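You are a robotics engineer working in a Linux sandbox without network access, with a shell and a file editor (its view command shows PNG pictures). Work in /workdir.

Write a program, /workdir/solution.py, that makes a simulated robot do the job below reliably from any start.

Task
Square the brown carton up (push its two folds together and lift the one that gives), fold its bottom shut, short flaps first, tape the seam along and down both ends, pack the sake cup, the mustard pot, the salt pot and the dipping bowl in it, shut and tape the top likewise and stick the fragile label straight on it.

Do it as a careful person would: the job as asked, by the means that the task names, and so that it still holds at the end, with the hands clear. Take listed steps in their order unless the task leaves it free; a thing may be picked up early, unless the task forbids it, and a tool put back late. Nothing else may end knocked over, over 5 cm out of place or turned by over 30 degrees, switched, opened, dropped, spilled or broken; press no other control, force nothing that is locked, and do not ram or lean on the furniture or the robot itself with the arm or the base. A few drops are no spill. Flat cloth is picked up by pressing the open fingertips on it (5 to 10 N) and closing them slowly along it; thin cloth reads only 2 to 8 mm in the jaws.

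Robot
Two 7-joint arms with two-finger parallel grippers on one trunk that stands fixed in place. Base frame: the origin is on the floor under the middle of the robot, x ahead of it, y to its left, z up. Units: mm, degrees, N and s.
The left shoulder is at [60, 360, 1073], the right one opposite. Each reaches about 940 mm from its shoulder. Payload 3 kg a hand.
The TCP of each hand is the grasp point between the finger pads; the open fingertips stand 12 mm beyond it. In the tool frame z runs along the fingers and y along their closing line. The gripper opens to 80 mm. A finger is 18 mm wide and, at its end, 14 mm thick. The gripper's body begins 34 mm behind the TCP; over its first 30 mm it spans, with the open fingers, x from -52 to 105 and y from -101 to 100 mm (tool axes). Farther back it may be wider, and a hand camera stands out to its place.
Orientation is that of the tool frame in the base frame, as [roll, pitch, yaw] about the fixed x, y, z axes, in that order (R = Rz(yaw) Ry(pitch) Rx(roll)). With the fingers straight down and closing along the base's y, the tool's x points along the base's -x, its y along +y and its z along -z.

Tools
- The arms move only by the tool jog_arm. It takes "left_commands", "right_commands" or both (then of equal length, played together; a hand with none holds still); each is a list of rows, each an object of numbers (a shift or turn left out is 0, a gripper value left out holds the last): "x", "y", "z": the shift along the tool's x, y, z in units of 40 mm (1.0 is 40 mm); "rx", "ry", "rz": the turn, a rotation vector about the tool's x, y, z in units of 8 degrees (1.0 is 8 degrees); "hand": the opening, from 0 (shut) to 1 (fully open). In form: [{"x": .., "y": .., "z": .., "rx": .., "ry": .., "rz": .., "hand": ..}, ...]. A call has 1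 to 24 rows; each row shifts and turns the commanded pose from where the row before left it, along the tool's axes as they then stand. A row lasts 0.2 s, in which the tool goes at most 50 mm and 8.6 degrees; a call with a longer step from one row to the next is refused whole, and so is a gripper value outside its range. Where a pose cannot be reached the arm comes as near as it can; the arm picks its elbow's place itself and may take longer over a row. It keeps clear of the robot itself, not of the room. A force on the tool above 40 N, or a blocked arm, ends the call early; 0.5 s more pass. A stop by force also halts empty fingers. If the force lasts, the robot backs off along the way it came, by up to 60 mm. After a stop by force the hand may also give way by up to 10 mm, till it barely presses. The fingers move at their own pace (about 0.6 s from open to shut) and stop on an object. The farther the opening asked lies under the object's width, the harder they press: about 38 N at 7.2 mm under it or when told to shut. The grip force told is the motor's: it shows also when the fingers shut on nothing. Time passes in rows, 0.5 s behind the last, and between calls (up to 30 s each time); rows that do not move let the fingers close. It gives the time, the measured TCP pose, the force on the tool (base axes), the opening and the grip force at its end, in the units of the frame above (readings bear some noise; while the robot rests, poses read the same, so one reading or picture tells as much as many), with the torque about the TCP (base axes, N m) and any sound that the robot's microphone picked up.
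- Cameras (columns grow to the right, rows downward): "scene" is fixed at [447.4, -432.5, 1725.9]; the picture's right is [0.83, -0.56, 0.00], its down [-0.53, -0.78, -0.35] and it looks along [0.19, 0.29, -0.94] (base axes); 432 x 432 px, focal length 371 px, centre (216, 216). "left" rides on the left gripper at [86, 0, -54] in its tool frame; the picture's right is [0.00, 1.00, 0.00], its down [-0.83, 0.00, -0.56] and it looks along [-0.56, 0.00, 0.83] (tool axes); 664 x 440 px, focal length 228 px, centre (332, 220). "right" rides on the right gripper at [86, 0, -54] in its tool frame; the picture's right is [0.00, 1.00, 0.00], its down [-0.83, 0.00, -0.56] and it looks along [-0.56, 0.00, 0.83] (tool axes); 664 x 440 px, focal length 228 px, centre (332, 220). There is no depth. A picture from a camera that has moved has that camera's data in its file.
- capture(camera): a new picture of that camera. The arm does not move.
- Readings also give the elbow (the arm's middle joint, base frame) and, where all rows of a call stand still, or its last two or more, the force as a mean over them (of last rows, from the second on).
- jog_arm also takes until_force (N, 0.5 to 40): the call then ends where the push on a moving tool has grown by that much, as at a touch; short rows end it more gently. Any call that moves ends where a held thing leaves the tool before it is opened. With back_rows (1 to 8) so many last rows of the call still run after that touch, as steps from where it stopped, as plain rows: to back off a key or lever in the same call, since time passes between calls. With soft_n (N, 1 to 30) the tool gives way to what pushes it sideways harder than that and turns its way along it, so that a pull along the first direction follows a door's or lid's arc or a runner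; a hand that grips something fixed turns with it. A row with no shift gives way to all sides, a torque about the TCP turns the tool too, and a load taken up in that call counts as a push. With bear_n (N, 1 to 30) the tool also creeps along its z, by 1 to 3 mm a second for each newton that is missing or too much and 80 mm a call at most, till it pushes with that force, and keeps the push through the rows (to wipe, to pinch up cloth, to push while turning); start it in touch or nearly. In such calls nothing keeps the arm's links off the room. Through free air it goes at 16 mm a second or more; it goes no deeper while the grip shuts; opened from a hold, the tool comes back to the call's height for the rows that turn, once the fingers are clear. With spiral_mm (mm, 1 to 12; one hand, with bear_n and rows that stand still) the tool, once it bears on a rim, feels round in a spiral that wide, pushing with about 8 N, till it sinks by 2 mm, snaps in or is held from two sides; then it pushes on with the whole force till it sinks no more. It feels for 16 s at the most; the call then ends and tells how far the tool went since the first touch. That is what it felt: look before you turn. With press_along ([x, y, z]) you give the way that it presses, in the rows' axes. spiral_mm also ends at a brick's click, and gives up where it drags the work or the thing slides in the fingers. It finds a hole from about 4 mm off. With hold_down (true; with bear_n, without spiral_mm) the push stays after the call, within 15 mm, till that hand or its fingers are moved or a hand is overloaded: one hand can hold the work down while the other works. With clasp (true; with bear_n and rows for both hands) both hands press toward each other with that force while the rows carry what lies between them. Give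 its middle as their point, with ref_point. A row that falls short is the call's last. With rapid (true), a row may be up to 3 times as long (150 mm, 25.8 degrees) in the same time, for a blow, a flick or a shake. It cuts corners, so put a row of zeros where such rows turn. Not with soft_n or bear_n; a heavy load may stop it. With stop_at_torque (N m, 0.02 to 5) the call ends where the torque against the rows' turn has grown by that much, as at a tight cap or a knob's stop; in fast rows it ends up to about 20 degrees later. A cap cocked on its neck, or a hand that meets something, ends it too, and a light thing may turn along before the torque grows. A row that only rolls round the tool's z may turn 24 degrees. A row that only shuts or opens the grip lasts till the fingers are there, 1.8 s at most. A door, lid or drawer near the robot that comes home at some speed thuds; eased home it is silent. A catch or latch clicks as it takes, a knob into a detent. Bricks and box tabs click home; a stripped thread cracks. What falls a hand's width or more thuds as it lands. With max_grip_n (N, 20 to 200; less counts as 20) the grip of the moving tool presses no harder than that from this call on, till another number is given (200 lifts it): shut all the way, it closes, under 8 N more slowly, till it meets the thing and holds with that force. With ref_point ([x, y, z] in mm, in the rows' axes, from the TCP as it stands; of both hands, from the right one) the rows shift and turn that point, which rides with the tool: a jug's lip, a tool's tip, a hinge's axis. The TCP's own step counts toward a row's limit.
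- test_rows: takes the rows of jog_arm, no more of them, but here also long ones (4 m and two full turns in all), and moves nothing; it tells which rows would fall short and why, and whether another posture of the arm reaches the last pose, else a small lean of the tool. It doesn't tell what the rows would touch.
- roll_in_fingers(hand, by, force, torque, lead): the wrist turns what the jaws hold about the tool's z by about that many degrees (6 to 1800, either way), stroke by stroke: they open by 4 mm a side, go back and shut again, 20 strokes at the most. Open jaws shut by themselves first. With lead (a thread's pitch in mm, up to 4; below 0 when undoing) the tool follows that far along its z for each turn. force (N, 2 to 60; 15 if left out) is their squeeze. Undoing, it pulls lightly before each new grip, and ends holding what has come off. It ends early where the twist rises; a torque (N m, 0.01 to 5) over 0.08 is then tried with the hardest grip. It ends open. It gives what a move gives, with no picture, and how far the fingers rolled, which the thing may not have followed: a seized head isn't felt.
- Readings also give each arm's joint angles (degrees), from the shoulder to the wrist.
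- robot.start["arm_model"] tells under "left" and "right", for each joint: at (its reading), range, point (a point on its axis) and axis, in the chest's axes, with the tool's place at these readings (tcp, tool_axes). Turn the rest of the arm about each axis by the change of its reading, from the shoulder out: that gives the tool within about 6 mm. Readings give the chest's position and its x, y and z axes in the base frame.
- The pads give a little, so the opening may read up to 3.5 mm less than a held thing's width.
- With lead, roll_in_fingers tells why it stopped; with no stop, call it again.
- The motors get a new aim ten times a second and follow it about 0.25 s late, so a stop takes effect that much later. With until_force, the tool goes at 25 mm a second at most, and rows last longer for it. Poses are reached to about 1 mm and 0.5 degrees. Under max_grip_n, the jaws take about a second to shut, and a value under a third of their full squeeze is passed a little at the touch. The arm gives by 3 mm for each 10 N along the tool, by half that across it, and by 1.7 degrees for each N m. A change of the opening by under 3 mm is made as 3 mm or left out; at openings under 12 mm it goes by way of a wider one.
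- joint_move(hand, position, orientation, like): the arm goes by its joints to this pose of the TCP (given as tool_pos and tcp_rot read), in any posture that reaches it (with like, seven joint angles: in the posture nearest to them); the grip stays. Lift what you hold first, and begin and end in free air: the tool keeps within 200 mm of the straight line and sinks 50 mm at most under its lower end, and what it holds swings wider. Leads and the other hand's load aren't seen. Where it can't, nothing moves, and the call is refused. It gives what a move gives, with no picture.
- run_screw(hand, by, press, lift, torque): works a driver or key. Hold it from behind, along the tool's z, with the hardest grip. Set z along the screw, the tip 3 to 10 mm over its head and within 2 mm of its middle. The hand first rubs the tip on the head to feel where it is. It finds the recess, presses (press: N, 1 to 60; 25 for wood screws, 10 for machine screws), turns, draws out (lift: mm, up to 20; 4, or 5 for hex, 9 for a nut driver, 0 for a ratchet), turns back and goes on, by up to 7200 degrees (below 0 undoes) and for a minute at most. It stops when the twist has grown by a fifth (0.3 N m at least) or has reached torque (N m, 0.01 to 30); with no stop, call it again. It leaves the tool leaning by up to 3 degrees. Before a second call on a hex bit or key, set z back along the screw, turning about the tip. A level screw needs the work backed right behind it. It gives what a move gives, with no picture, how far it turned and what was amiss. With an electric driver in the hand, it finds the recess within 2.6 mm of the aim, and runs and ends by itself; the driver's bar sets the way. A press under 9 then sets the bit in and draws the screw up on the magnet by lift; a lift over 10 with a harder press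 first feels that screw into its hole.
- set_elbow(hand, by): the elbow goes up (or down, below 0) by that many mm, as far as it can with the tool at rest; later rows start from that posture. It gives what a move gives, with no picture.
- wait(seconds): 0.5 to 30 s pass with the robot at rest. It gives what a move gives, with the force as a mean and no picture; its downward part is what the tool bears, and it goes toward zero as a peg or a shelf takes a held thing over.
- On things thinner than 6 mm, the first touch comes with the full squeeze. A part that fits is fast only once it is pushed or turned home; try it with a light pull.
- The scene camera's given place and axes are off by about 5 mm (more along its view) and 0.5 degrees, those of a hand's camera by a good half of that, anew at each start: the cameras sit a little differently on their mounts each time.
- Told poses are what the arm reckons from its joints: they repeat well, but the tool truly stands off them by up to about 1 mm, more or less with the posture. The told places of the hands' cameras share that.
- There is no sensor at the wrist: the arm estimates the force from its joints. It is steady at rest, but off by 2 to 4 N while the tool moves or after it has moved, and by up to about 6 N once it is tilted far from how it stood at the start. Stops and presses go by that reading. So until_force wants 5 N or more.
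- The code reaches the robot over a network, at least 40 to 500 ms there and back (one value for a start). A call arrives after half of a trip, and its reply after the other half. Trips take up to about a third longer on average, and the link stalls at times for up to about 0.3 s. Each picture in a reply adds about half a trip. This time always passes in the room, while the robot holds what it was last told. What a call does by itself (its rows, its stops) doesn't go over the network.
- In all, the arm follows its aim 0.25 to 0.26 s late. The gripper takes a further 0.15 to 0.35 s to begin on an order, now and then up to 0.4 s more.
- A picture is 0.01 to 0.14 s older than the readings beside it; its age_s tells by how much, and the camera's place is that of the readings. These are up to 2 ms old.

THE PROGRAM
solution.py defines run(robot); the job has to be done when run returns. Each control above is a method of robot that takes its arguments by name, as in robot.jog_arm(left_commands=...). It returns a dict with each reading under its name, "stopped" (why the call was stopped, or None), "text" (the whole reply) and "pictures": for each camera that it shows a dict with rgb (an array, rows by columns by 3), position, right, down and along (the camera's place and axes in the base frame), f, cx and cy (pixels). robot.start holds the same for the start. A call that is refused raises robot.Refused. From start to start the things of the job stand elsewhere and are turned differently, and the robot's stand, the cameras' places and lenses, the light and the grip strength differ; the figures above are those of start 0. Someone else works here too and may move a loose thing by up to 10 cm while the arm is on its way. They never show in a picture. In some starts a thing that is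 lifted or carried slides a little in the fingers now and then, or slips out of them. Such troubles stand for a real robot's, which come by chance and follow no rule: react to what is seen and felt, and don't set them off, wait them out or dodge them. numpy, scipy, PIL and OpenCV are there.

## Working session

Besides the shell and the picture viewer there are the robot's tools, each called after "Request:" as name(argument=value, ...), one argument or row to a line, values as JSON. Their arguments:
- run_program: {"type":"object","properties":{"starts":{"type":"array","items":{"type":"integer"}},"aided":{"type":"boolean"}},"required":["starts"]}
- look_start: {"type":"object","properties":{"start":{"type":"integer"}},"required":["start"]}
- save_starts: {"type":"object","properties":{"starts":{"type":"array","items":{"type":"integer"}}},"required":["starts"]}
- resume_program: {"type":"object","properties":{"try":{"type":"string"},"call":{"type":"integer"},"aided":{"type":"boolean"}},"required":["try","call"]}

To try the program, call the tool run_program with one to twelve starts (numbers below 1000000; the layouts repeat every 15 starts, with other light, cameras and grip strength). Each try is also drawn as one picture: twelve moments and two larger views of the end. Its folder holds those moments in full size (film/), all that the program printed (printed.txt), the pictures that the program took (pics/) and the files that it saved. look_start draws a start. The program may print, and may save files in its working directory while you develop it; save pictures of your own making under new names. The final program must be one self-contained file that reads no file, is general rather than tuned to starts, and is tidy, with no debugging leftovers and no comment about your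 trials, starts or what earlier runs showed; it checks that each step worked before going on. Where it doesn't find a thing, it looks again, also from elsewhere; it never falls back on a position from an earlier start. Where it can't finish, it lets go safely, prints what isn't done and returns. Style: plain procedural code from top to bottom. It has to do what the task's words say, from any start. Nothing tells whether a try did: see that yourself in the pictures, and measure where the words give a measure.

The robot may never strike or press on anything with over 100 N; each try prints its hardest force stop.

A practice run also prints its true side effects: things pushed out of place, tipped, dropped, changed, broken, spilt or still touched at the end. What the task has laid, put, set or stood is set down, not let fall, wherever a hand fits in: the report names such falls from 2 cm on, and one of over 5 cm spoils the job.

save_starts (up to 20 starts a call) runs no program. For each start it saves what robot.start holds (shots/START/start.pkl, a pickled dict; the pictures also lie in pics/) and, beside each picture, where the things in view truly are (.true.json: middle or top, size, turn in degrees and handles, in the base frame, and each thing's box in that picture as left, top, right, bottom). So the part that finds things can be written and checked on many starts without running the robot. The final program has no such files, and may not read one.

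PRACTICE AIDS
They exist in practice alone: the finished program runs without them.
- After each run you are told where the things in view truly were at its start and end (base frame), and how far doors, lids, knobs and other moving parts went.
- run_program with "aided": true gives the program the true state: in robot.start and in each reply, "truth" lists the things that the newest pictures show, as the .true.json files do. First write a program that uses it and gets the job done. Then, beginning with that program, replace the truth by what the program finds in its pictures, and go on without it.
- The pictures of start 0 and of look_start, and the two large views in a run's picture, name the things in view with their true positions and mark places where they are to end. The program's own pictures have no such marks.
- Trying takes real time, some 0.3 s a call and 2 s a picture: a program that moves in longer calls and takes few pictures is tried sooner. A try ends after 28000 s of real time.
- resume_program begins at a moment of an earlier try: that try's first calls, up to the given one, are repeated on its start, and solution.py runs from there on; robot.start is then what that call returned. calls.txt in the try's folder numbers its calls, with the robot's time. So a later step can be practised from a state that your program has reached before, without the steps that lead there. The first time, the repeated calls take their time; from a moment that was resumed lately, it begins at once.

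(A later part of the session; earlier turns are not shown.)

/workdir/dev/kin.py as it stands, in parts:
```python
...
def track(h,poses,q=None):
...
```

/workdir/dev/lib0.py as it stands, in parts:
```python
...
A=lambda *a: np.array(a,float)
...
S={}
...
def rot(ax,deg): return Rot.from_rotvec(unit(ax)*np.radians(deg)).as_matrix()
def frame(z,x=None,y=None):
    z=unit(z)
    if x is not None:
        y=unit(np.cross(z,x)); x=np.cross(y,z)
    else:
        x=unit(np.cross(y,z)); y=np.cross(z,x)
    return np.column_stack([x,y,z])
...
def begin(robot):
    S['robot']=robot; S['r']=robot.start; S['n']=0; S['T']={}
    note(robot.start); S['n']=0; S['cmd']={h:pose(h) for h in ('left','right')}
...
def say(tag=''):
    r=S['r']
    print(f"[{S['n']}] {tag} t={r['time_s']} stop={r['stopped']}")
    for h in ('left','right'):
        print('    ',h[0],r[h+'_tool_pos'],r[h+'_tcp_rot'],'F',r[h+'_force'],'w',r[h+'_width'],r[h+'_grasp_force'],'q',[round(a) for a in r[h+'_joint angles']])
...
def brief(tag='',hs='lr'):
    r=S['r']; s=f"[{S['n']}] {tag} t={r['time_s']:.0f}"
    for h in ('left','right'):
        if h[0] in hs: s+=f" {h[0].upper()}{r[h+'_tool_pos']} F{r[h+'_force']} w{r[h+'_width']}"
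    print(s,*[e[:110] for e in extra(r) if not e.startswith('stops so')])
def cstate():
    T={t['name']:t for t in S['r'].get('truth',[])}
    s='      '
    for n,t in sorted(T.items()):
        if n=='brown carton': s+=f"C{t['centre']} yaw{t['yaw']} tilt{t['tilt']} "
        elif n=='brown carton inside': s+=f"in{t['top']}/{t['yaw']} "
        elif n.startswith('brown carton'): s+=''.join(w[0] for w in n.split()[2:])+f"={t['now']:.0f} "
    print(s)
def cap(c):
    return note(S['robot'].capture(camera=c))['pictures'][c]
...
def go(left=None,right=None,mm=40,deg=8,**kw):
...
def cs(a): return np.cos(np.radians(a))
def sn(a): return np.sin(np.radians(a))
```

View /workdir/v/a.png

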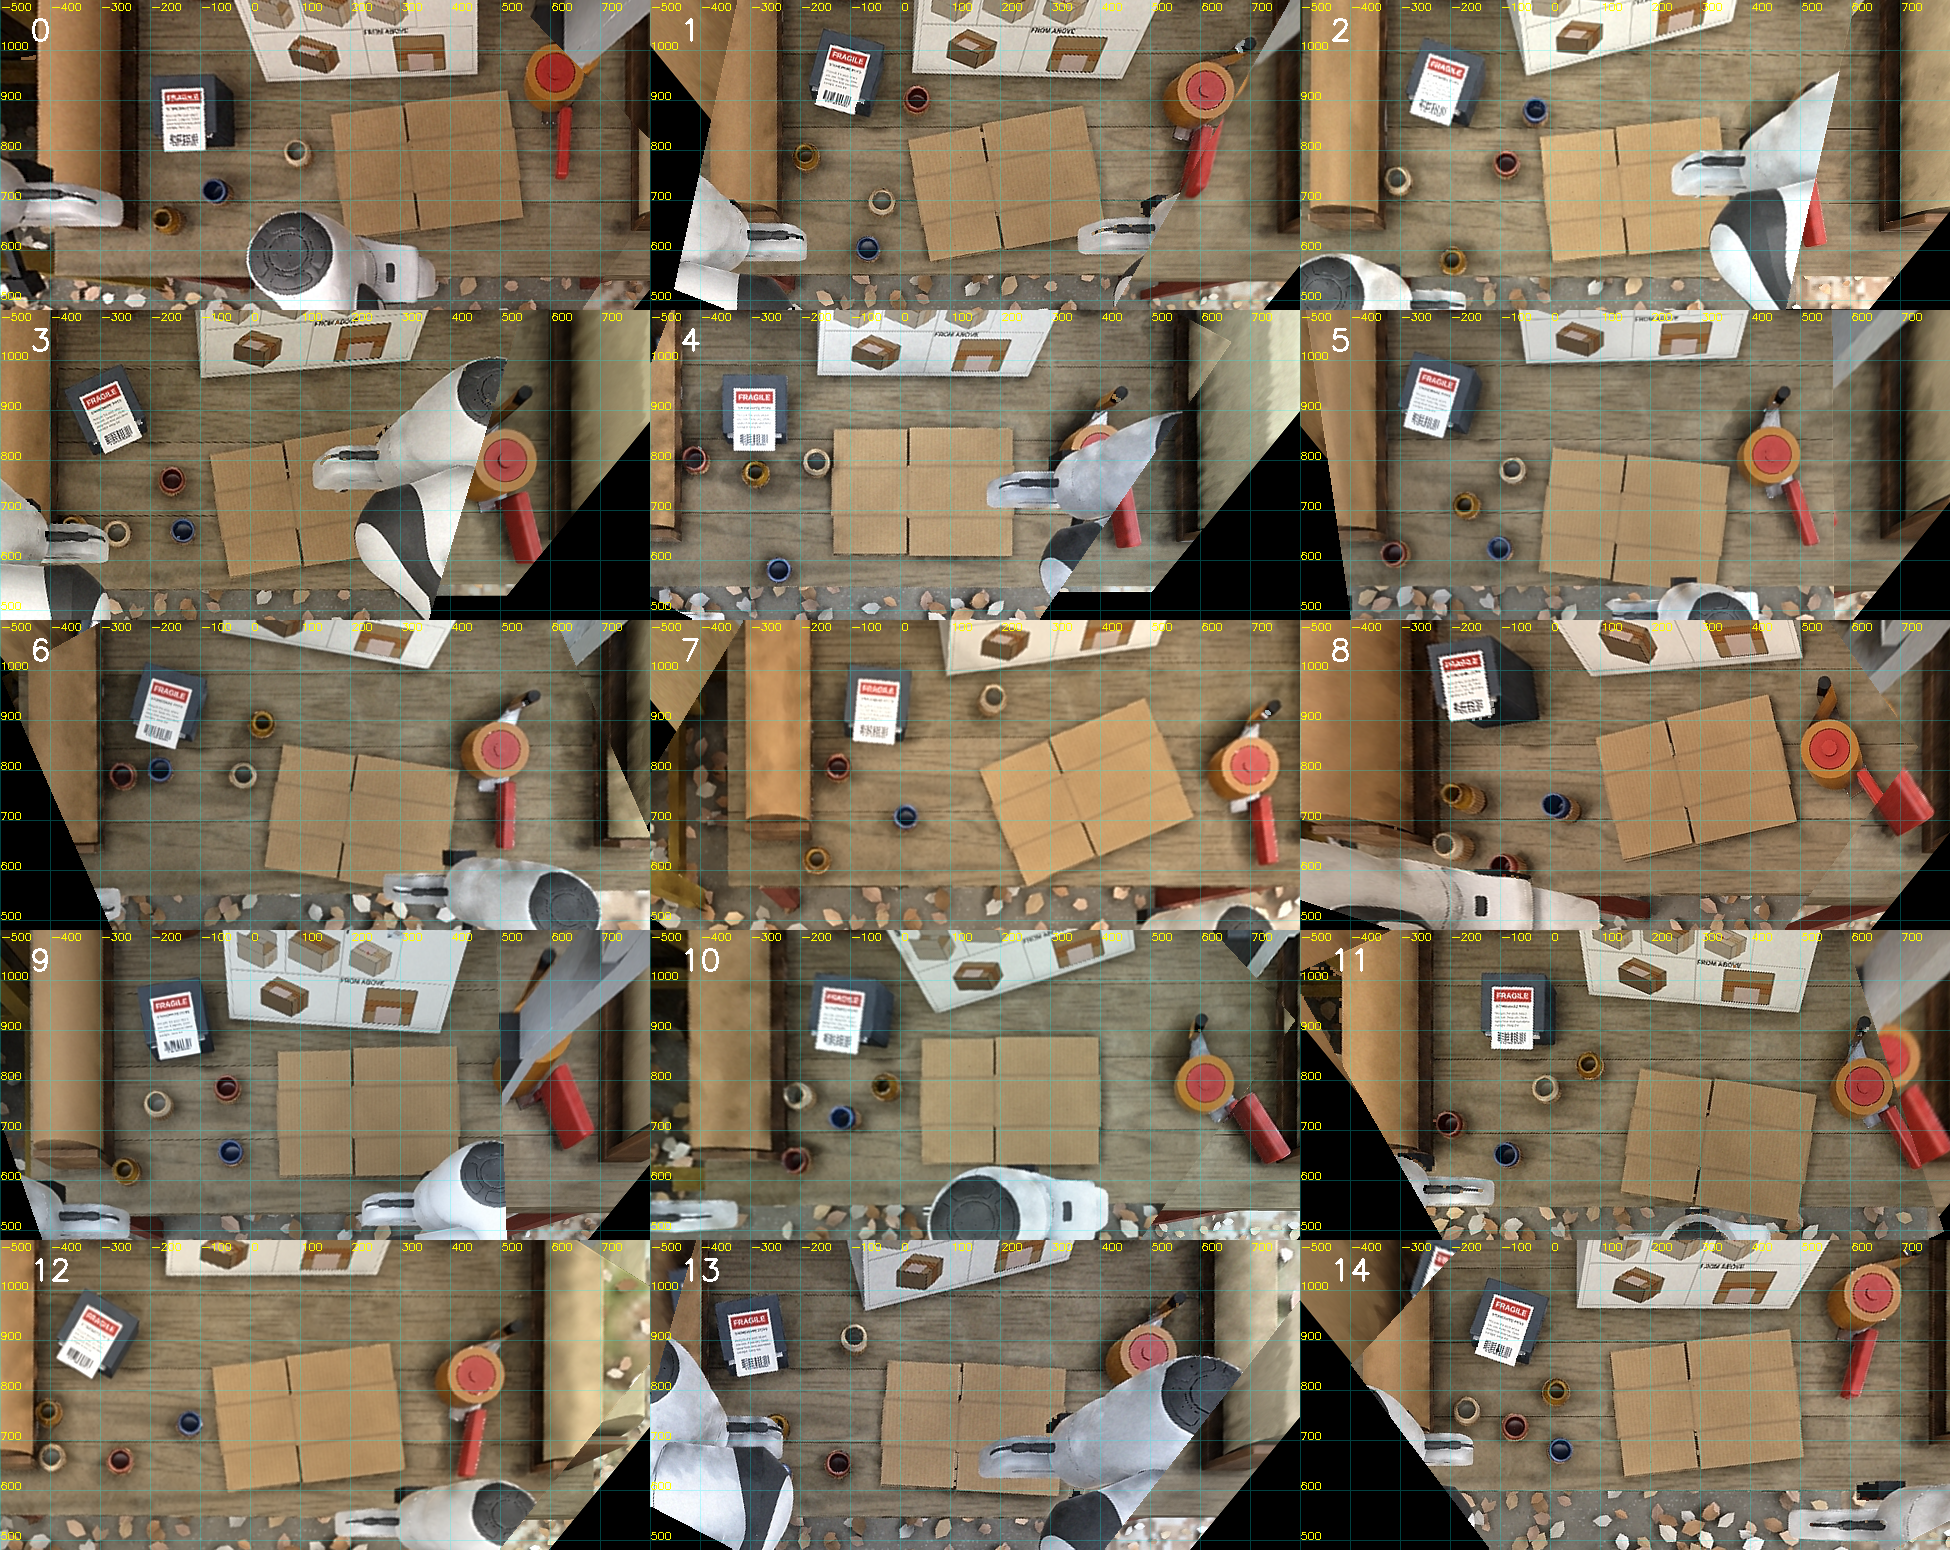

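```bash
cd /workdir/dev && cat > k2.py <<'EOF'
from kin import *
for p in (A(540,-100,790),A(600,-100,790),A(540,-350,790),A(600,-350,790),A(700,-200,790),A(750,-350,790)):
  for az in (0,20,45,70,90):
    s=''
    for tl in (30,45,60,75):
        d=rot(Z,az)@X; R=frame(-Z*cs(tl)+d*sn(tl),x=-d)
        q,e,m=track('right',[(p,R)])[0]
        s+=f" | {tl}: {e:3.0f}/{m:3.0f}"+(f" {q.round().astype(int)}" if tl==60 else '')
    print(p[:2],az,s)
EOF
python3 k2.py
```

```text
[ 540. -100.] 0  | 30:   0/ 17 | 45:   0/  0 | 60:   0/  0 [ -42   73   64  141 -160   81  119] | 75:  44/  0
[ 540. -100.] 20  | 30:   0/ 11 | 45:  43/  0 | 60:  89/  0 [ 97  64 -51 140  16 -33  51] | 75:  92/  0
[ 540. -100.] 45  | 30:   0/ 13 | 45:  24/  0 | 60:  65/  0 [-54  87  67 144  12 -33 -99] | 75:   0/  9
[ 540. -100.] 70  | 30:   0/ 29 | 45:   0/ 39 | 60:   0/ 39 [  -8   34   27  130  114   38 -168] | 75:   0/ 36
[ 540. -100.] 90  | 30:   0/ 42 | 45:   0/ 42 | 60:   0/ 42 [  -9   37   25  125   83   44 -155] | 75:   0/ 42
[ 600. -100.] 0  | 30:   0/ 23 | 45:   0/  5 | 60:   5/  0 [ 94  81 -61 132   0 -33  85] | 75:  24/  0
[ 600. -100.] 20  | 30:   0/ 16 | 45:  22/  0 | 60:  92/  0 [ 79  51 -46 135  11 -33  34] | 75: 113/  0
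[ 600. -100.] 45  | 30:   0/ 20 | 45:   0/  0 | 60:  36/  0 [-41  74  57 133  -9 -33 -68] | 75:  62/  0
[ 600. -100.] 70  | 30:   0/ 36 | 45:   0/ 31 | 60:   0/ 44 [ -18   44   37  119  102   28 -162] | 75:   0/ 40
[ 600. -100.] 90  | 30:   0/ 49 | 45:   0/ 48 | 60:   0/ 47 [ -14   44   30  115   72   42 -146] | 75:   0/ 46
[ 540. -350.] 0  | 30:   0/  2 | 45:  68/  0 | 60: 132/  0 [ 70  43 -57 153  -6 -33  46] | 75: 123/  0
[ 540. -350.] 20  | 30:   0/  4 | 45:  39/  0 | 60:  74/  0 [-89  81  58 156  -9 -33 -87] | 75:   0/  9
[ 540. -350.] 45  | 30:   0/ 33 | 45:   0/ 34 | 60:   0/ 33 [ -19   26    8  141  116   51 -168] | 75:   0/ 31
[ 540. -350.] 70  | 30:   0/ 35 | 45:   0/ 36 | 60:   0/ 37 [ -21   30    5  133   83   58 -160] | 75:   0/ 36
[ 540. -350.] 90  | 30:   0/ 38 | 45:   0/ 40 | 60:   0/ 40 [ -21   34    5  124   62   66 -156] | 75:   0/ 40
[ 600. -350.] 0  | 30:   0/  9 | 45:  49/  0 | 60: 116/  0 [ 13  29  -6 141  14 -33  -3] | 75: 140/  0
[ 600. -350.] 20  | 30:   0/ 12 | 45:  20/  0 | 60:  52/  0 [-75  75  56 144 -13 -33 -71] | 75:  58/  0
[ 600. -350.] 45  | 30:   0/ 34 | 45:   0/ 39 | 60:   0/ 39 [ -27   32   18  131  112   43 -165] | 75:   0/ 38
[ 600. -350.] 70  | 30:   0/ 43 | 45:   0/ 42 | 60:   0/ 42 [ -26   35   13  123   79   54 -153] | 75:   0/ 42
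[ 600. -350.] 90  | 30:   0/ 46 | 45:   0/ 46 | 60:   0/ 46 [ -25   40   11  114   58   65 -149] | 75:   0/ 45
[ 700. -200.] 0  | 30:   0/ 25 | 45:   0/  5 | 60:  35/  0 [ 70  74 -56 120  -2 -33  67] | 75:  53/  0
[ 700. -200.] 20  | 30:   0/ 24 | 45:   0/  1 | 60:  68/  0 [-27  54  39 121  -7 -33 -31] | 75:  83/  0
[ 700. -200.] 45  | 30:   0/ 33 | 45:   0/ 18 | 60:   0/  8 [ -51   87   69  119   22  -23 -109] | 75:   0/  0
[ 700. -200.] 70  | 30:   0/ 51 | 45:   0/ 49 | 60:   0/ 47 [ -29   52   38  107   71   30 -141] | 75:   0/ 45
[ 700. -200.] 90  | 30:   0/ 53 | 45:   0/ 50 | 60:   0/ 46 [ -21   53   27   97   52   51 -134] | 75:   0/ 40
[ 750. -350.] 0  | 30:   0/ 27 | 45:   0/  5 | 60:  62/  0 [ -2  48   6 113   9 -33  -9] | 75:  92/  0
[ 750. -350.] 20  | 30:   0/ 31 | 45:   0/ 12 | 60:   3/  0 [-52  78  56 114   0 -33 -70] | 75:  21/  0
[ 750. -350.] 45  | 30:   0/ 46 | 45:   0/ 39 | 60:   0/ 33 [ -51   66   56  104   68    8 -142] | 75:   0/ 39
[ 750. -350.] 70  | 30:   0/ 51 | 45:   0/ 48 | 60:   0/ 44 [ -32   55   27   94   58   47 -132] | 75:   0/ 39
[ 750. -350.] 90  | 30:   0/ 48 | 45:   0/ 43 | 60:   0/ 37 [ -27   62   21   77   43   68 -130] | 75:   0/ 30
```

```bash
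cd /workdir/dev && cat > e4.py <<'EOF'
def lean(d,t,cam=-1):
    """tool leaning t degrees from straight down toward d; camera on the trailing side"""
    return frame(-Z*cs(t)+d*sn(t),y=np.cross(Z,d)*-cam)
def run(robot):
    begin(robot)
    t=S['T']['brown carton']; c=A(*t['centre']); c[2]=740; y0=t['yaw']
    u=rot(Z,y0)@X
    piv0=c+u*105
    y1=-25; u1=rot(Z,y1)@X; C=A(655,-170,740)
    def P(al,be,pre,tl=0,tr=0,k=0,m=0):
        u=rot(Z,y0+(y1-y0)*k)@X; piv=piv0+(C+u1*(30+75*m)-piv0)*k
        th=al+be; bis=u*cs((be-al)/2)+Z*sn((be-al)/2); e=3.5*sn(th/2)
        RL=lean(u,tl); RR=lean(-u,tr)
        a=piv+Z*3.5+210*(-cs(al)*u+sn(al)*Z)-bis*(e-pre*.75); b=piv+Z*3.5+150*(cs(be)*u+sn(be)*Z)+bis*(e-pre*.25)
        return (a-RL@A(-9,0,9),RL),(b-RR@A(-9,0,4),RR)
    l,r=P(0,2,-20)
    go(left=(l[0]+Z*40,l[1],50),right=(r[0]+Z*40,r[1],50))
    go(left=l,right=r,mm=20); brief('down')
    l,r=P(0,2,26); go(left=l,right=r,mm=4); brief('push'); cap('scene'); cstate()
    for seq in [[(5,2,26),(12,2,24),(18,4,16),(22,12,6),(27,22,3)],[(35,35,2,15,5),(45,45,1,25,10)],[(45,45,1,25,10,k/6) for k in range(1,7)],[(53,53,1,28,15,1),(62,62,1,30,20,1)],[(53,53,1,28,15,1),(45,45,1,25,10,1)],[(35,55,1,30,5,1,.25),(25,65,1,30,0,1,.5),(12,78,1,30,0,1,.75),(2,88,1,30,0,1,1)]]:
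        Q=[P(*a) for a in seq]; l,r=Q[-1]; go(left=[q[0] for q in Q],right=[q[1] for q in Q],mm=9,deg=4); brief(f'{seq[-1]}'); cstate()
    say()
    u=u1; v=np.cross(Z,u)
    go(left=(l[0]-u*40+Z*10,l[1]),mm=8); brief('left off'); cstate()
    RL=lean(u,25); top=C-u*55+Z*(157+14.7)
    go(left=[(C-u*160+Z*200,RL,66),(top+Z*20,RL)]); cap('scene'); cstate()
    go(left=(top-Z*5,RL),mm=5); brief('press'); cstate()
    go(right=(r[0]+u*20+Z*60,r[1],0),mm=15); brief('right off'); cap('scene'); cstate()
    O=C-v*50.5
    RR=lean(v,80)
    go(right=[(O-v*130+u*100+Z*250,lean(-u,0)),(O-v*150+Z*200,lean(v,45)),(O-v*120-u*135+Z*102,RR)]); say(); cap('right');cap('scene'); cstate()
EOF
./mk lib0.py e4.py
```

```text
built
```

Request:
run_program(
  starts=[13],
  aided=true,
)

```text
start 13: the program ran to its end; ended at 44 s after 20 calls; force stops 1, the hardest at 53 N; side effects: pk carton back is still touched; picture: runs/009_start13/film.png
truly, at the start (base frame, mm): brown carton middle [731.0, -73.0, 742.0], turned -93.0 degrees; sake cup middle [625.0, 235.0, 760.0], turned 134.0 degrees; brown carton inside top [686.0, -71.0, 818.0], turned -93.0 degrees; mustard pot middle [718.0, 243.0, 761.0], turned -49.0 degrees; salt pot middle [894.0, 91.0, 759.0], turned -24.0 degrees; dipping bowl middle [649.0, 121.0, 757.0], turned 172.0 degrees; fragile label middle [862.0, 282.0, 815.0], turned -81.0 degrees; brown carton back bottom flap middle [634.0, -218.0, 751.0], turned to 0.0 degrees (shut 90.0, open 0.0); brown carton front bottom flap middle [642.0, -68.0, 742.0], turned to 0.0 degrees (shut 90.0, open 0.0); brown carton left bottom flap middle [648.0, -39.0, 748.0], turned to 0.0 degrees (shut 90.0, open 0.0); brown carton back wall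 middle [723.0, -223.0, 751.0], turned to 178.0 degrees (shut 90.0, open 0.0); brown carton left wall middle [733.0, -43.0, 748.0], turned to 2.0 degrees (shut 90.0, open 0.0); brown carton back top flap middle [811.0, -228.0, 751.0], turned to 0.0 degrees (shut 90.0, open 0.0); label feeder middle [887.0, 286.0, 777.0], turned -81.0 degrees; brown carton left top flap middle [817.0, -48.0, 748.0], turned to 0.0 degrees (shut 90.0, open 0.0); brown carton front top flap middle [820.0, -78.0, 742.0], turned to 0.0 degrees (shut 90.0, open 0.0)
truly, at the end (base frame, mm): brown carton middle [650.0, -169.0, 742.0], turned -25.0 degrees; sake cup middle [625.0, 235.0, 760.0], turned 134.0 degrees; brown carton inside top [631.0, -209.0, 818.0], turned -25.0 degrees; mustard pot middle [718.0, 243.0, 761.0], turned -49.0 degrees; salt pot middle [894.0, 91.0, 759.0], turned -24.0 degrees; dipping bowl middle [649.0, 121.0, 757.0], turned 172.0 degrees; fragile label middle [862.0, 282.0, 815.0], turned -81.0 degrees; brown carton back wall middle [659.0, -173.0, 895.0], turned to 94.1 degrees (shut 90.0, open 0.0); brown carton left bottom flap middle [522.0, -203.0, 819.0], turned to 0.0 degrees (shut 90.0, open 0.0); brown carton left wall middle [558.0, -126.0, 819.0], turned to 85.9 degrees (shut 90.0, open 0.0); brown carton back top flap middle [697.0, -93.0, 895.0], turned to 0.0 degrees (shut 90.0, open 0.0); brown carton back bottom flap middle [622.0, -254.0, 895.0], turned to 0.0 degrees (shut 90.0, open 0.0); brown carton left top flap middle [593.0, -49.0, 819.0], turned to 0.0 degrees (shut 90.0, open 0.0); brown carton front bottom flap middle [612.0, -249.0, 742.0], turned to 0.0 degrees (shut 90.0, open 0.0); brown carton right wall middle [751.0, -216.0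, 818.0], turned to 85.9 degrees (shut 90.0, open 0.0); brown carton front top flap middle [687.0, -88.0, 742.0], turned to 0.0 degrees (shut 90.0, open 0.0)
truly, parts that move: brown carton back bottom flap turns from 90 (shut) to 0 (open) degrees: 0 at the start, 0 to 0 on the way, 0 at the end; brown carton front bottom flap turns from 90 (shut) to 0 (open) degrees: 0 at the start, 0 to 0 on the way, 0 at the end; brown carton left bottom flap turns from 90 (shut) to 0 (open) degrees: 0 at the start, 0 to 0 on the way, 0 at the end; brown carton back wall turns from 90 (shut) to 0 (open) degrees: 178 at the start, 55.5 to 178 on the way, 94.1 at the end; brown carton left wall turns from 90 (shut) to 0 (open) degrees: 2 at the start, 2 to 124.5 on the way, 85.9 at the end; brown carton back top flap turns from 90 (shut) to 0 (open) degrees: 0 at the start, 0 to 0 on the way, 0 at the end; brown carton left top flap turns from 90 (shut) to 0 (open) degrees: 0 at the start, 0 to 0 on the way, 0 at the end; brown carton front top flap turns from 90 (shut) to 0 (open) degrees: 0 at the start, 0 to 0 on the way, 0 at the end
, -134.0, 931.6] F[-1.1, -0.9, -1.0] w50.0 R[757.8, -217.1, 876.7] F[1.4, -2.7, 0.7] w50.0
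      C[638.0, -162.0, 834.0] yaw-25.0 tilt61 bbf=0 btf=0 bw=56 fbf=0 ftf=0 in[680.0, -230.0, 871.0]/-25.0 lbf=0 ltf=0 lw=124 
[10] (45, 45, 1, 25, 10, 1) t=25 L[535.0, -113.2, 895.5] F[-0.8, -0.8, -0.2] w50.0 R[789.5, -231.8, 852.0] F[0.5, -2.4, 0.0] w50.0
      C[615.0, -150.0, 814.0] yaw-25.0 tilt44 bbf=0 btf=0 bw=90 fbf=0 ftf=0 in[644.0, -213.0, 869.0]/-25.0 lbf=0 ltf=0 lw=90 
[11] (2, 88, 1, 30, 0, 1, 1) t=30 L[546.6, -118.9, 755.0] F[-0.9, -2.3, 0.5] w50.0 R[765.7, -220.9, 899.0] F[0.7, -2.0, 1.7] w50.0 stopped in row 19 (left hand): the force on the tool passed its limit at 53 N (the readings are from after the
      C[670.0, -178.0, 742.0] yaw-25.0 tilt0 bbf=0 btf=0 bw=85 fbf=0 ftf=0 in[651.0, -219.0, 818.0]/-25.0 lbf=0 ltf=0 lw=95 
[11]  t=29.8 stop=stopped in row 19 (left hand): the force on the tool passed its limit at 53 N (the readings are from after the stop); the commanded pose is now the measured one
     l [546.6, -118.9, 755.0] [179.5, 30.7, 154.8] F [-0.9, -2.3, 0.5] w 50.0 0.2 q [65, 51, -20, 110, -2, -6, 33]
     r [765.7, -220.9, 899.0] [179.9, 0.0, -24.9] F [0.7, -2.0, 1.7] w 50.0 0.1 q [-7, 44, 24, 84, -19, 57, -134]
[12] left off t=32 L[511.7, -103.4, 762.8] F[-0.4, -1.4, -1.4] w50.0 R[765.6, -221.0, 898.7] F[-0.2, -1.7, 2.1] w50.0
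      C[659.0, -173.0, 742.0] yaw-25.0 tilt0 bbf=0 btf=0 bw=90 fbf=0 ftf=0 in[640.0, -213.0, 818.0]/-25.0 lbf=0 ltf=0 lw=90 
      C[651.0, -169.0, 742.0] yaw-25.0 tilt0 bbf=0 btf=0 bw=93 fbf=0 ftf=0 in[632.0, -210.0, 819.0]/-25.0 lbf=0 ltf=0 lw=87 
[15] press t=36 L[605.2, -146.7, 911.9] F[-2.9, 0.1, 7.4] w66.0 R[765.8, -221.3, 899.0] F[2.3, -2.3, 1.4] w50.0
      C[650.0, -169.0, 742.0] yaw-25.0 tilt0 bbf=0 btf=0 bw=94 fbf=0 ftf=0 in[631.0, -209.0, 818.0]/-25.0 lbf=0 ltf=0 lw=86 rtf=-0 
[16] right off t=38 L[605.7, -146.9, 911.9] F[-1.0, -1.4, 6.9] w66.0 R[781.3, -229.5, 959.3] F[0.0, -0.6, 0.6] w0.0
      C[650.0, -169.0, 742.0] yaw-25.0 tilt0 bbf=0 btf=0 bw=94 fbf=0 ftf=0 in[631.0, -209.0, 818.0]/-25.0 lbf=0 ltf=0 lw=86 rtf=-0 
[18]  t=43.5 stop=None
     l [605.8, -147.0, 911.9] [-179.9, 25.4, 154.8] F [-1.1, -3.8, 6.9] w 66.0 0.0 q [58, 37, -16, 100, 2, 21, 20]
     r [459.8, -266.6, 841.8] [-179.4, 80.3, -114.6] F [-3.8, -2.6, -3.8] w 0.0 33.4 q [-44, 25, 28, 151, 96, 68, -175]
      C[650.0, -169.0, 742.0] yaw-25.0 tilt0 bbf=0 btf=0 bw=94 fbf=0 ftf=0 in[631.0, -209.0, 818.0]/-25.0 lbf=0 ltf=0 lw=86 rtf=-0
```

View /workdir/runs/009_start13/film.png

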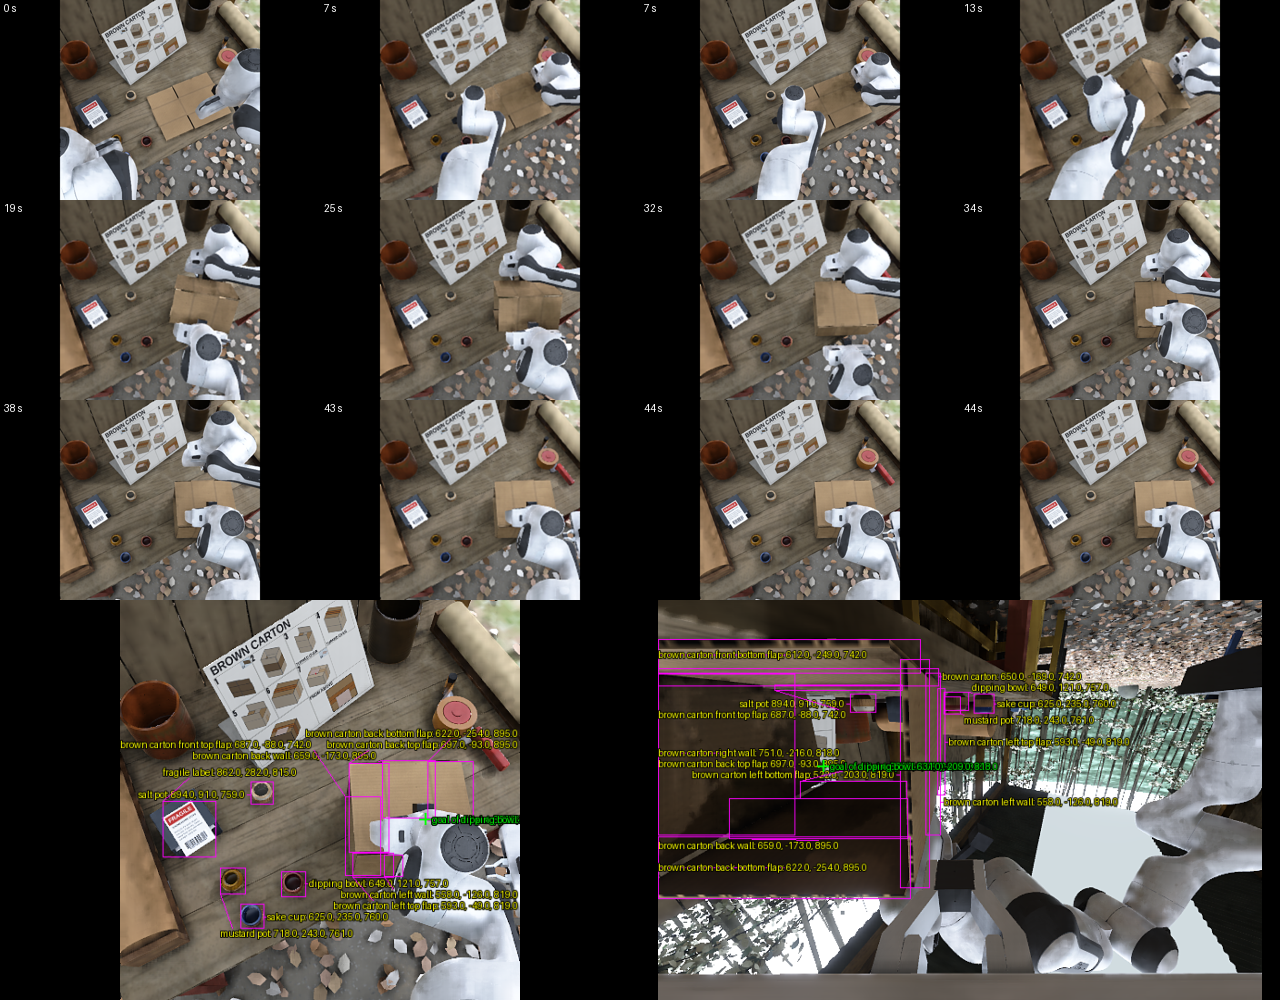

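```bash
cd /workdir; ls; ls dev runs; cat dev/lib0.py; cat dev/e4.py
```

```text
__pycache__
dev
pics
runs
shots
solution.py
start0
v
dev:
e1.py
e2.py
e3.py
e4.py
k2.py
kin.py
lib0.py
mk
mont.py
vis.py

runs:
002_start4
003_start4
004_start13
005_start13
006_start13
007_start13
008_start13
009_start13
import numpy as np, cv2, pickle, json
from scipy.spatial.transform import Rotation as Rot
A=lambda *a: np.array(a,float)
X,Y,Z=np.eye(3)
S={}
def unit(v): v=np.asarray(v,float); return v/np.linalg.norm(v)
def rot(ax,deg): return Rot.from_rotvec(unit(ax)*np.radians(deg)).as_matrix()
def frame(z,x=None,y=None):
    z=unit(z)
    if x is not None:
        y=unit(np.cross(z,x)); x=np.cross(y,z)
    else:
        x=unit(np.cross(y,z)); y=np.cross(z,x)
    return np.column_stack([x,y,z])
DOWN=frame(-Z,x=-X)
def begin(robot):
    S['robot']=robot; S['r']=robot.start; S['n']=0; S['T']={}
    note(robot.start); S['n']=0; S['cmd']={h:pose(h) for h in ('left','right')}
def note(r):
    S['n']+=1
    if 'left_tool_pos' in r: S['r']=r
    for t in r.get('truth',[]) or []:
        if isinstance(t,dict): S['T'][t['name']]=t
    return r
def pose(h):
    r=S['r']; return np.array(r[h+'_tool_pos'],float),Rot.from_euler('xyz',r[h+'_tcp_rot'],degrees=True).as_matrix()
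def force(h): return np.array(S['r'][h+'_force'],float)
def say(tag=''):
    r=S['r']
    print(f"[{S['n']}] {tag} t={r['time_s']} stop={r['stopped']}")
    for h in ('left','right'):
        print('    ',h[0],r[h+'_tool_pos'],r[h+'_tcp_rot'],'F',r[h+'_force'],'w',r[h+'_width'],r[h+'_grasp_force'],'q',[round(a) for a in r[h+'_joint angles']])
KNOWN=('stopped','text','time_s','pictures','truth','chest position','chest axes')
def extra(r):
    return [l for l in r['text'].split('\n') if not (l.startswith(('time_s','left_','right_','chest')) or 'joints allow' in l)]
def brief(tag='',hs='lr'):
    r=S['r']; s=f"[{S['n']}] {tag} t={r['time_s']:.0f}"
    for h in ('left','right'):
        if h[0] in hs: s+=f" {h[0].upper()}{r[h+'_tool_pos']} F{r[h+'_force']} w{r[h+'_width']}"
    print(s,*[e[:110] for e in extra(r) if not e.startswith('stops so')])
def cstate():
    T={t['name']:t for t in S['r'].get('truth',[])}
    s='      '
    for n,t in sorted(T.items()):
        if n=='brown carton': s+=f"C{t['centre']} yaw{t['yaw']} tilt{t['tilt']} "
        elif n=='brown carton inside': s+=f"in{t['top']}/{t['yaw']} "
        elif n.startswith('brown carton'): s+=''.join(w[0] for w in n.split()[2:])+f"={t['now']:.0f} "
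    print(s)
def cap(c):
    return note(S['robot'].capture(camera=c))['pictures'][c]
def torows(start,poses):
    rows=[]; p0,R0=start
    for q in poses:
        p,R=q[0],q[1]
        d=R0.T@(p-p0)/40; w=Rot.from_matrix(R0.T@R).as_rotvec(degrees=True)/8
        row=dict(zip(('x','y','z','rx','ry','rz'),map(float,[*d,*w])))
        if len(q)>2 and q[2] is not None: row['hand']=float(np.clip(q[2]/80,0,1))
        rows.append(row); p0,R0=p,R
    return rows
def nsteps(a,b,mm,deg):
    return max(1,int(np.ceil(max(np.linalg.norm(b[0]-a[0])/mm,np.degrees(Rot.from_matrix(a[1].T@b[1]).magnitude())/deg))))
def interp(a,b,n):
    w=Rot.from_matrix(a[1].T@b[1]).as_rotvec()
    g=b[2] if len(b)>2 else None
    return [(a[0]+(b[0]-a[0])*k/n,a[1]@Rot.from_rotvec(w*k/n).as_matrix(),g) for k in range(1,n+1)]
def go(left=None,right=None,mm=40,deg=8,**kw):
    W={h:(w if isinstance(w,list) else [w]) for h,w in (('left',left),('right',right)) if w is not None}
    m=max(len(w) for w in W.values())
    cur={h:S['cmd'][h] for h in W}; P={h:[] for h in W}
    for i in range(m):
        nx={h:w[min(i,len(w)-1)] for h,w in W.items()}
        n=max(nsteps(cur[h],nx[h],mm,deg) for h in W)
        for h in W: P[h]+=interp(cur[h],nx[h],n)
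        cur=nx
    rows={h:torows(S['cmd'][h],P[h]) for h in W}
    n=len(next(iter(rows.values())))
    for i in range(0,n,24):
        r=note(S['robot'].jog_arm(**{h+'_commands':rows[h][i:i+24] for h in W},**kw))
        if r['stopped'] or 'out of reach' in r['text'] or kw.get('bear_n') or kw.get('soft_n'):
            S['cmd']={h:pose(h) for h in ('left','right')}
            if 'out of reach' in r['text']: print('!!',*extra(r))
            if r['stopped'] or 'out of reach' in r['text']: break
        else:
            for h in W: S['cmd'][h]=P[h][min(i+24,n)-1][:2]
    return r
def campose(eye,target,pitch_off=20,up=None):
    """tool pose whose camera stands at eye and sees target pitch_off above the picture's centre"""
    d=unit(np.asarray(target,float)-eye)
    y=unit(np.cross(Z,d)) if up is None else unit(np.cross(up,d))
    z=rot(y,34.2-pitch_off)@d
    R=frame(z,y=y)
    return np.asarray(eye,float)-R@A(86,0,-54),R

def cmd(h): return S['cmd'][h]
def rad(a): return np.radians(a)
def cs(a): return np.cos(np.radians(a))
def sn(a): return np.sin(np.radians(a))
def lean(d,t,cam=-1):
    """tool leaning t degrees from straight down toward d; camera on the trailing side"""
    return frame(-Z*cs(t)+d*sn(t),y=np.cross(Z,d)*-cam)
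def run(robot):
    begin(robot)
    t=S['T']['brown carton']; c=A(*t['centre']); c[2]=740; y0=t['yaw']
    u=rot(Z,y0)@X
    piv0=c+u*105
    y1=-25; u1=rot(Z,y1)@X; C=A(655,-170,740)
    def P(al,be,pre,tl=0,tr=0,k=0,m=0):
        u=rot(Z,y0+(y1-y0)*k)@X; piv=piv0+(C+u1*(30+75*m)-piv0)*k
        th=al+be; bis=u*cs((be-al)/2)+Z*sn((be-al)/2); e=3.5*sn(th/2)
        RL=lean(u,tl); RR=lean(-u,tr)
        a=piv+Z*3.5+210*(-cs(al)*u+sn(al)*Z)-bis*(e-pre*.75); b=piv+Z*3.5+150*(cs(be)*u+sn(be)*Z)+bis*(e-pre*.25)
        return (a-RL@A(-9,0,9),RL),(b-RR@A(-9,0,4),RR)
    l,r=P(0,2,-20)
    go(left=(l[0]+Z*40,l[1],50),right=(r[0]+Z*40,r[1],50))
    go(left=l,right=r,mm=20); brief('down')
    l,r=P(0,2,26); go(left=l,right=r,mm=4); brief('push'); cap('scene'); cstate()
    for seq in [[(5,2,26),(12,2,24),(18,4,16),(22,12,6),(27,22,3)],[(35,35,2,15,5),(45,45,1,25,10)],[(45,45,1,25,10,k/6) for k in range(1,7)],[(53,53,1,28,15,1),(62,62,1,30,20,1)],[(53,53,1,28,15,1),(45,45,1,25,10,1)],[(35,55,1,30,5,1,.25),(25,65,1,30,0,1,.5),(12,78,1,30,0,1,.75),(2,88,1,30,0,1,1)]]:
        Q=[P(*a) for a in seq]; l,r=Q[-1]; go(left=[q[0] for q in Q],right=[q[1] for q in Q],mm=9,deg=4); brief(f'{seq[-1]}'); cstate()
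    say()
    u=u1; v=np.cross(Z,u)
    go(left=(l[0]-u*40+Z*10,l[1]),mm=8); brief('left off'); cstate()
    RL=lean(u,25); top=C-u*55+Z*(157+14.7)
    go(left=[(C-u*160+Z*200,RL,66),(top+Z*20,RL)]); cap('scene'); cstate()
    go(left=(top-Z*5,RL),mm=5); brief('press'); cstate()
    go(right=(r[0]+u*20+Z*60,r[1],0),mm=15); brief('right off'); cap('scene'); cstate()
    O=C-v*50.5
    RR=lean(v,80)
    go(right=[(O-v*130+u*100+Z*250,lean(-u,0)),(O-v*150+Z*200,lean(v,45)),(O-v*120-u*135+Z*102,RR)]); say(); cap('right');cap('scene'); cstate()
```

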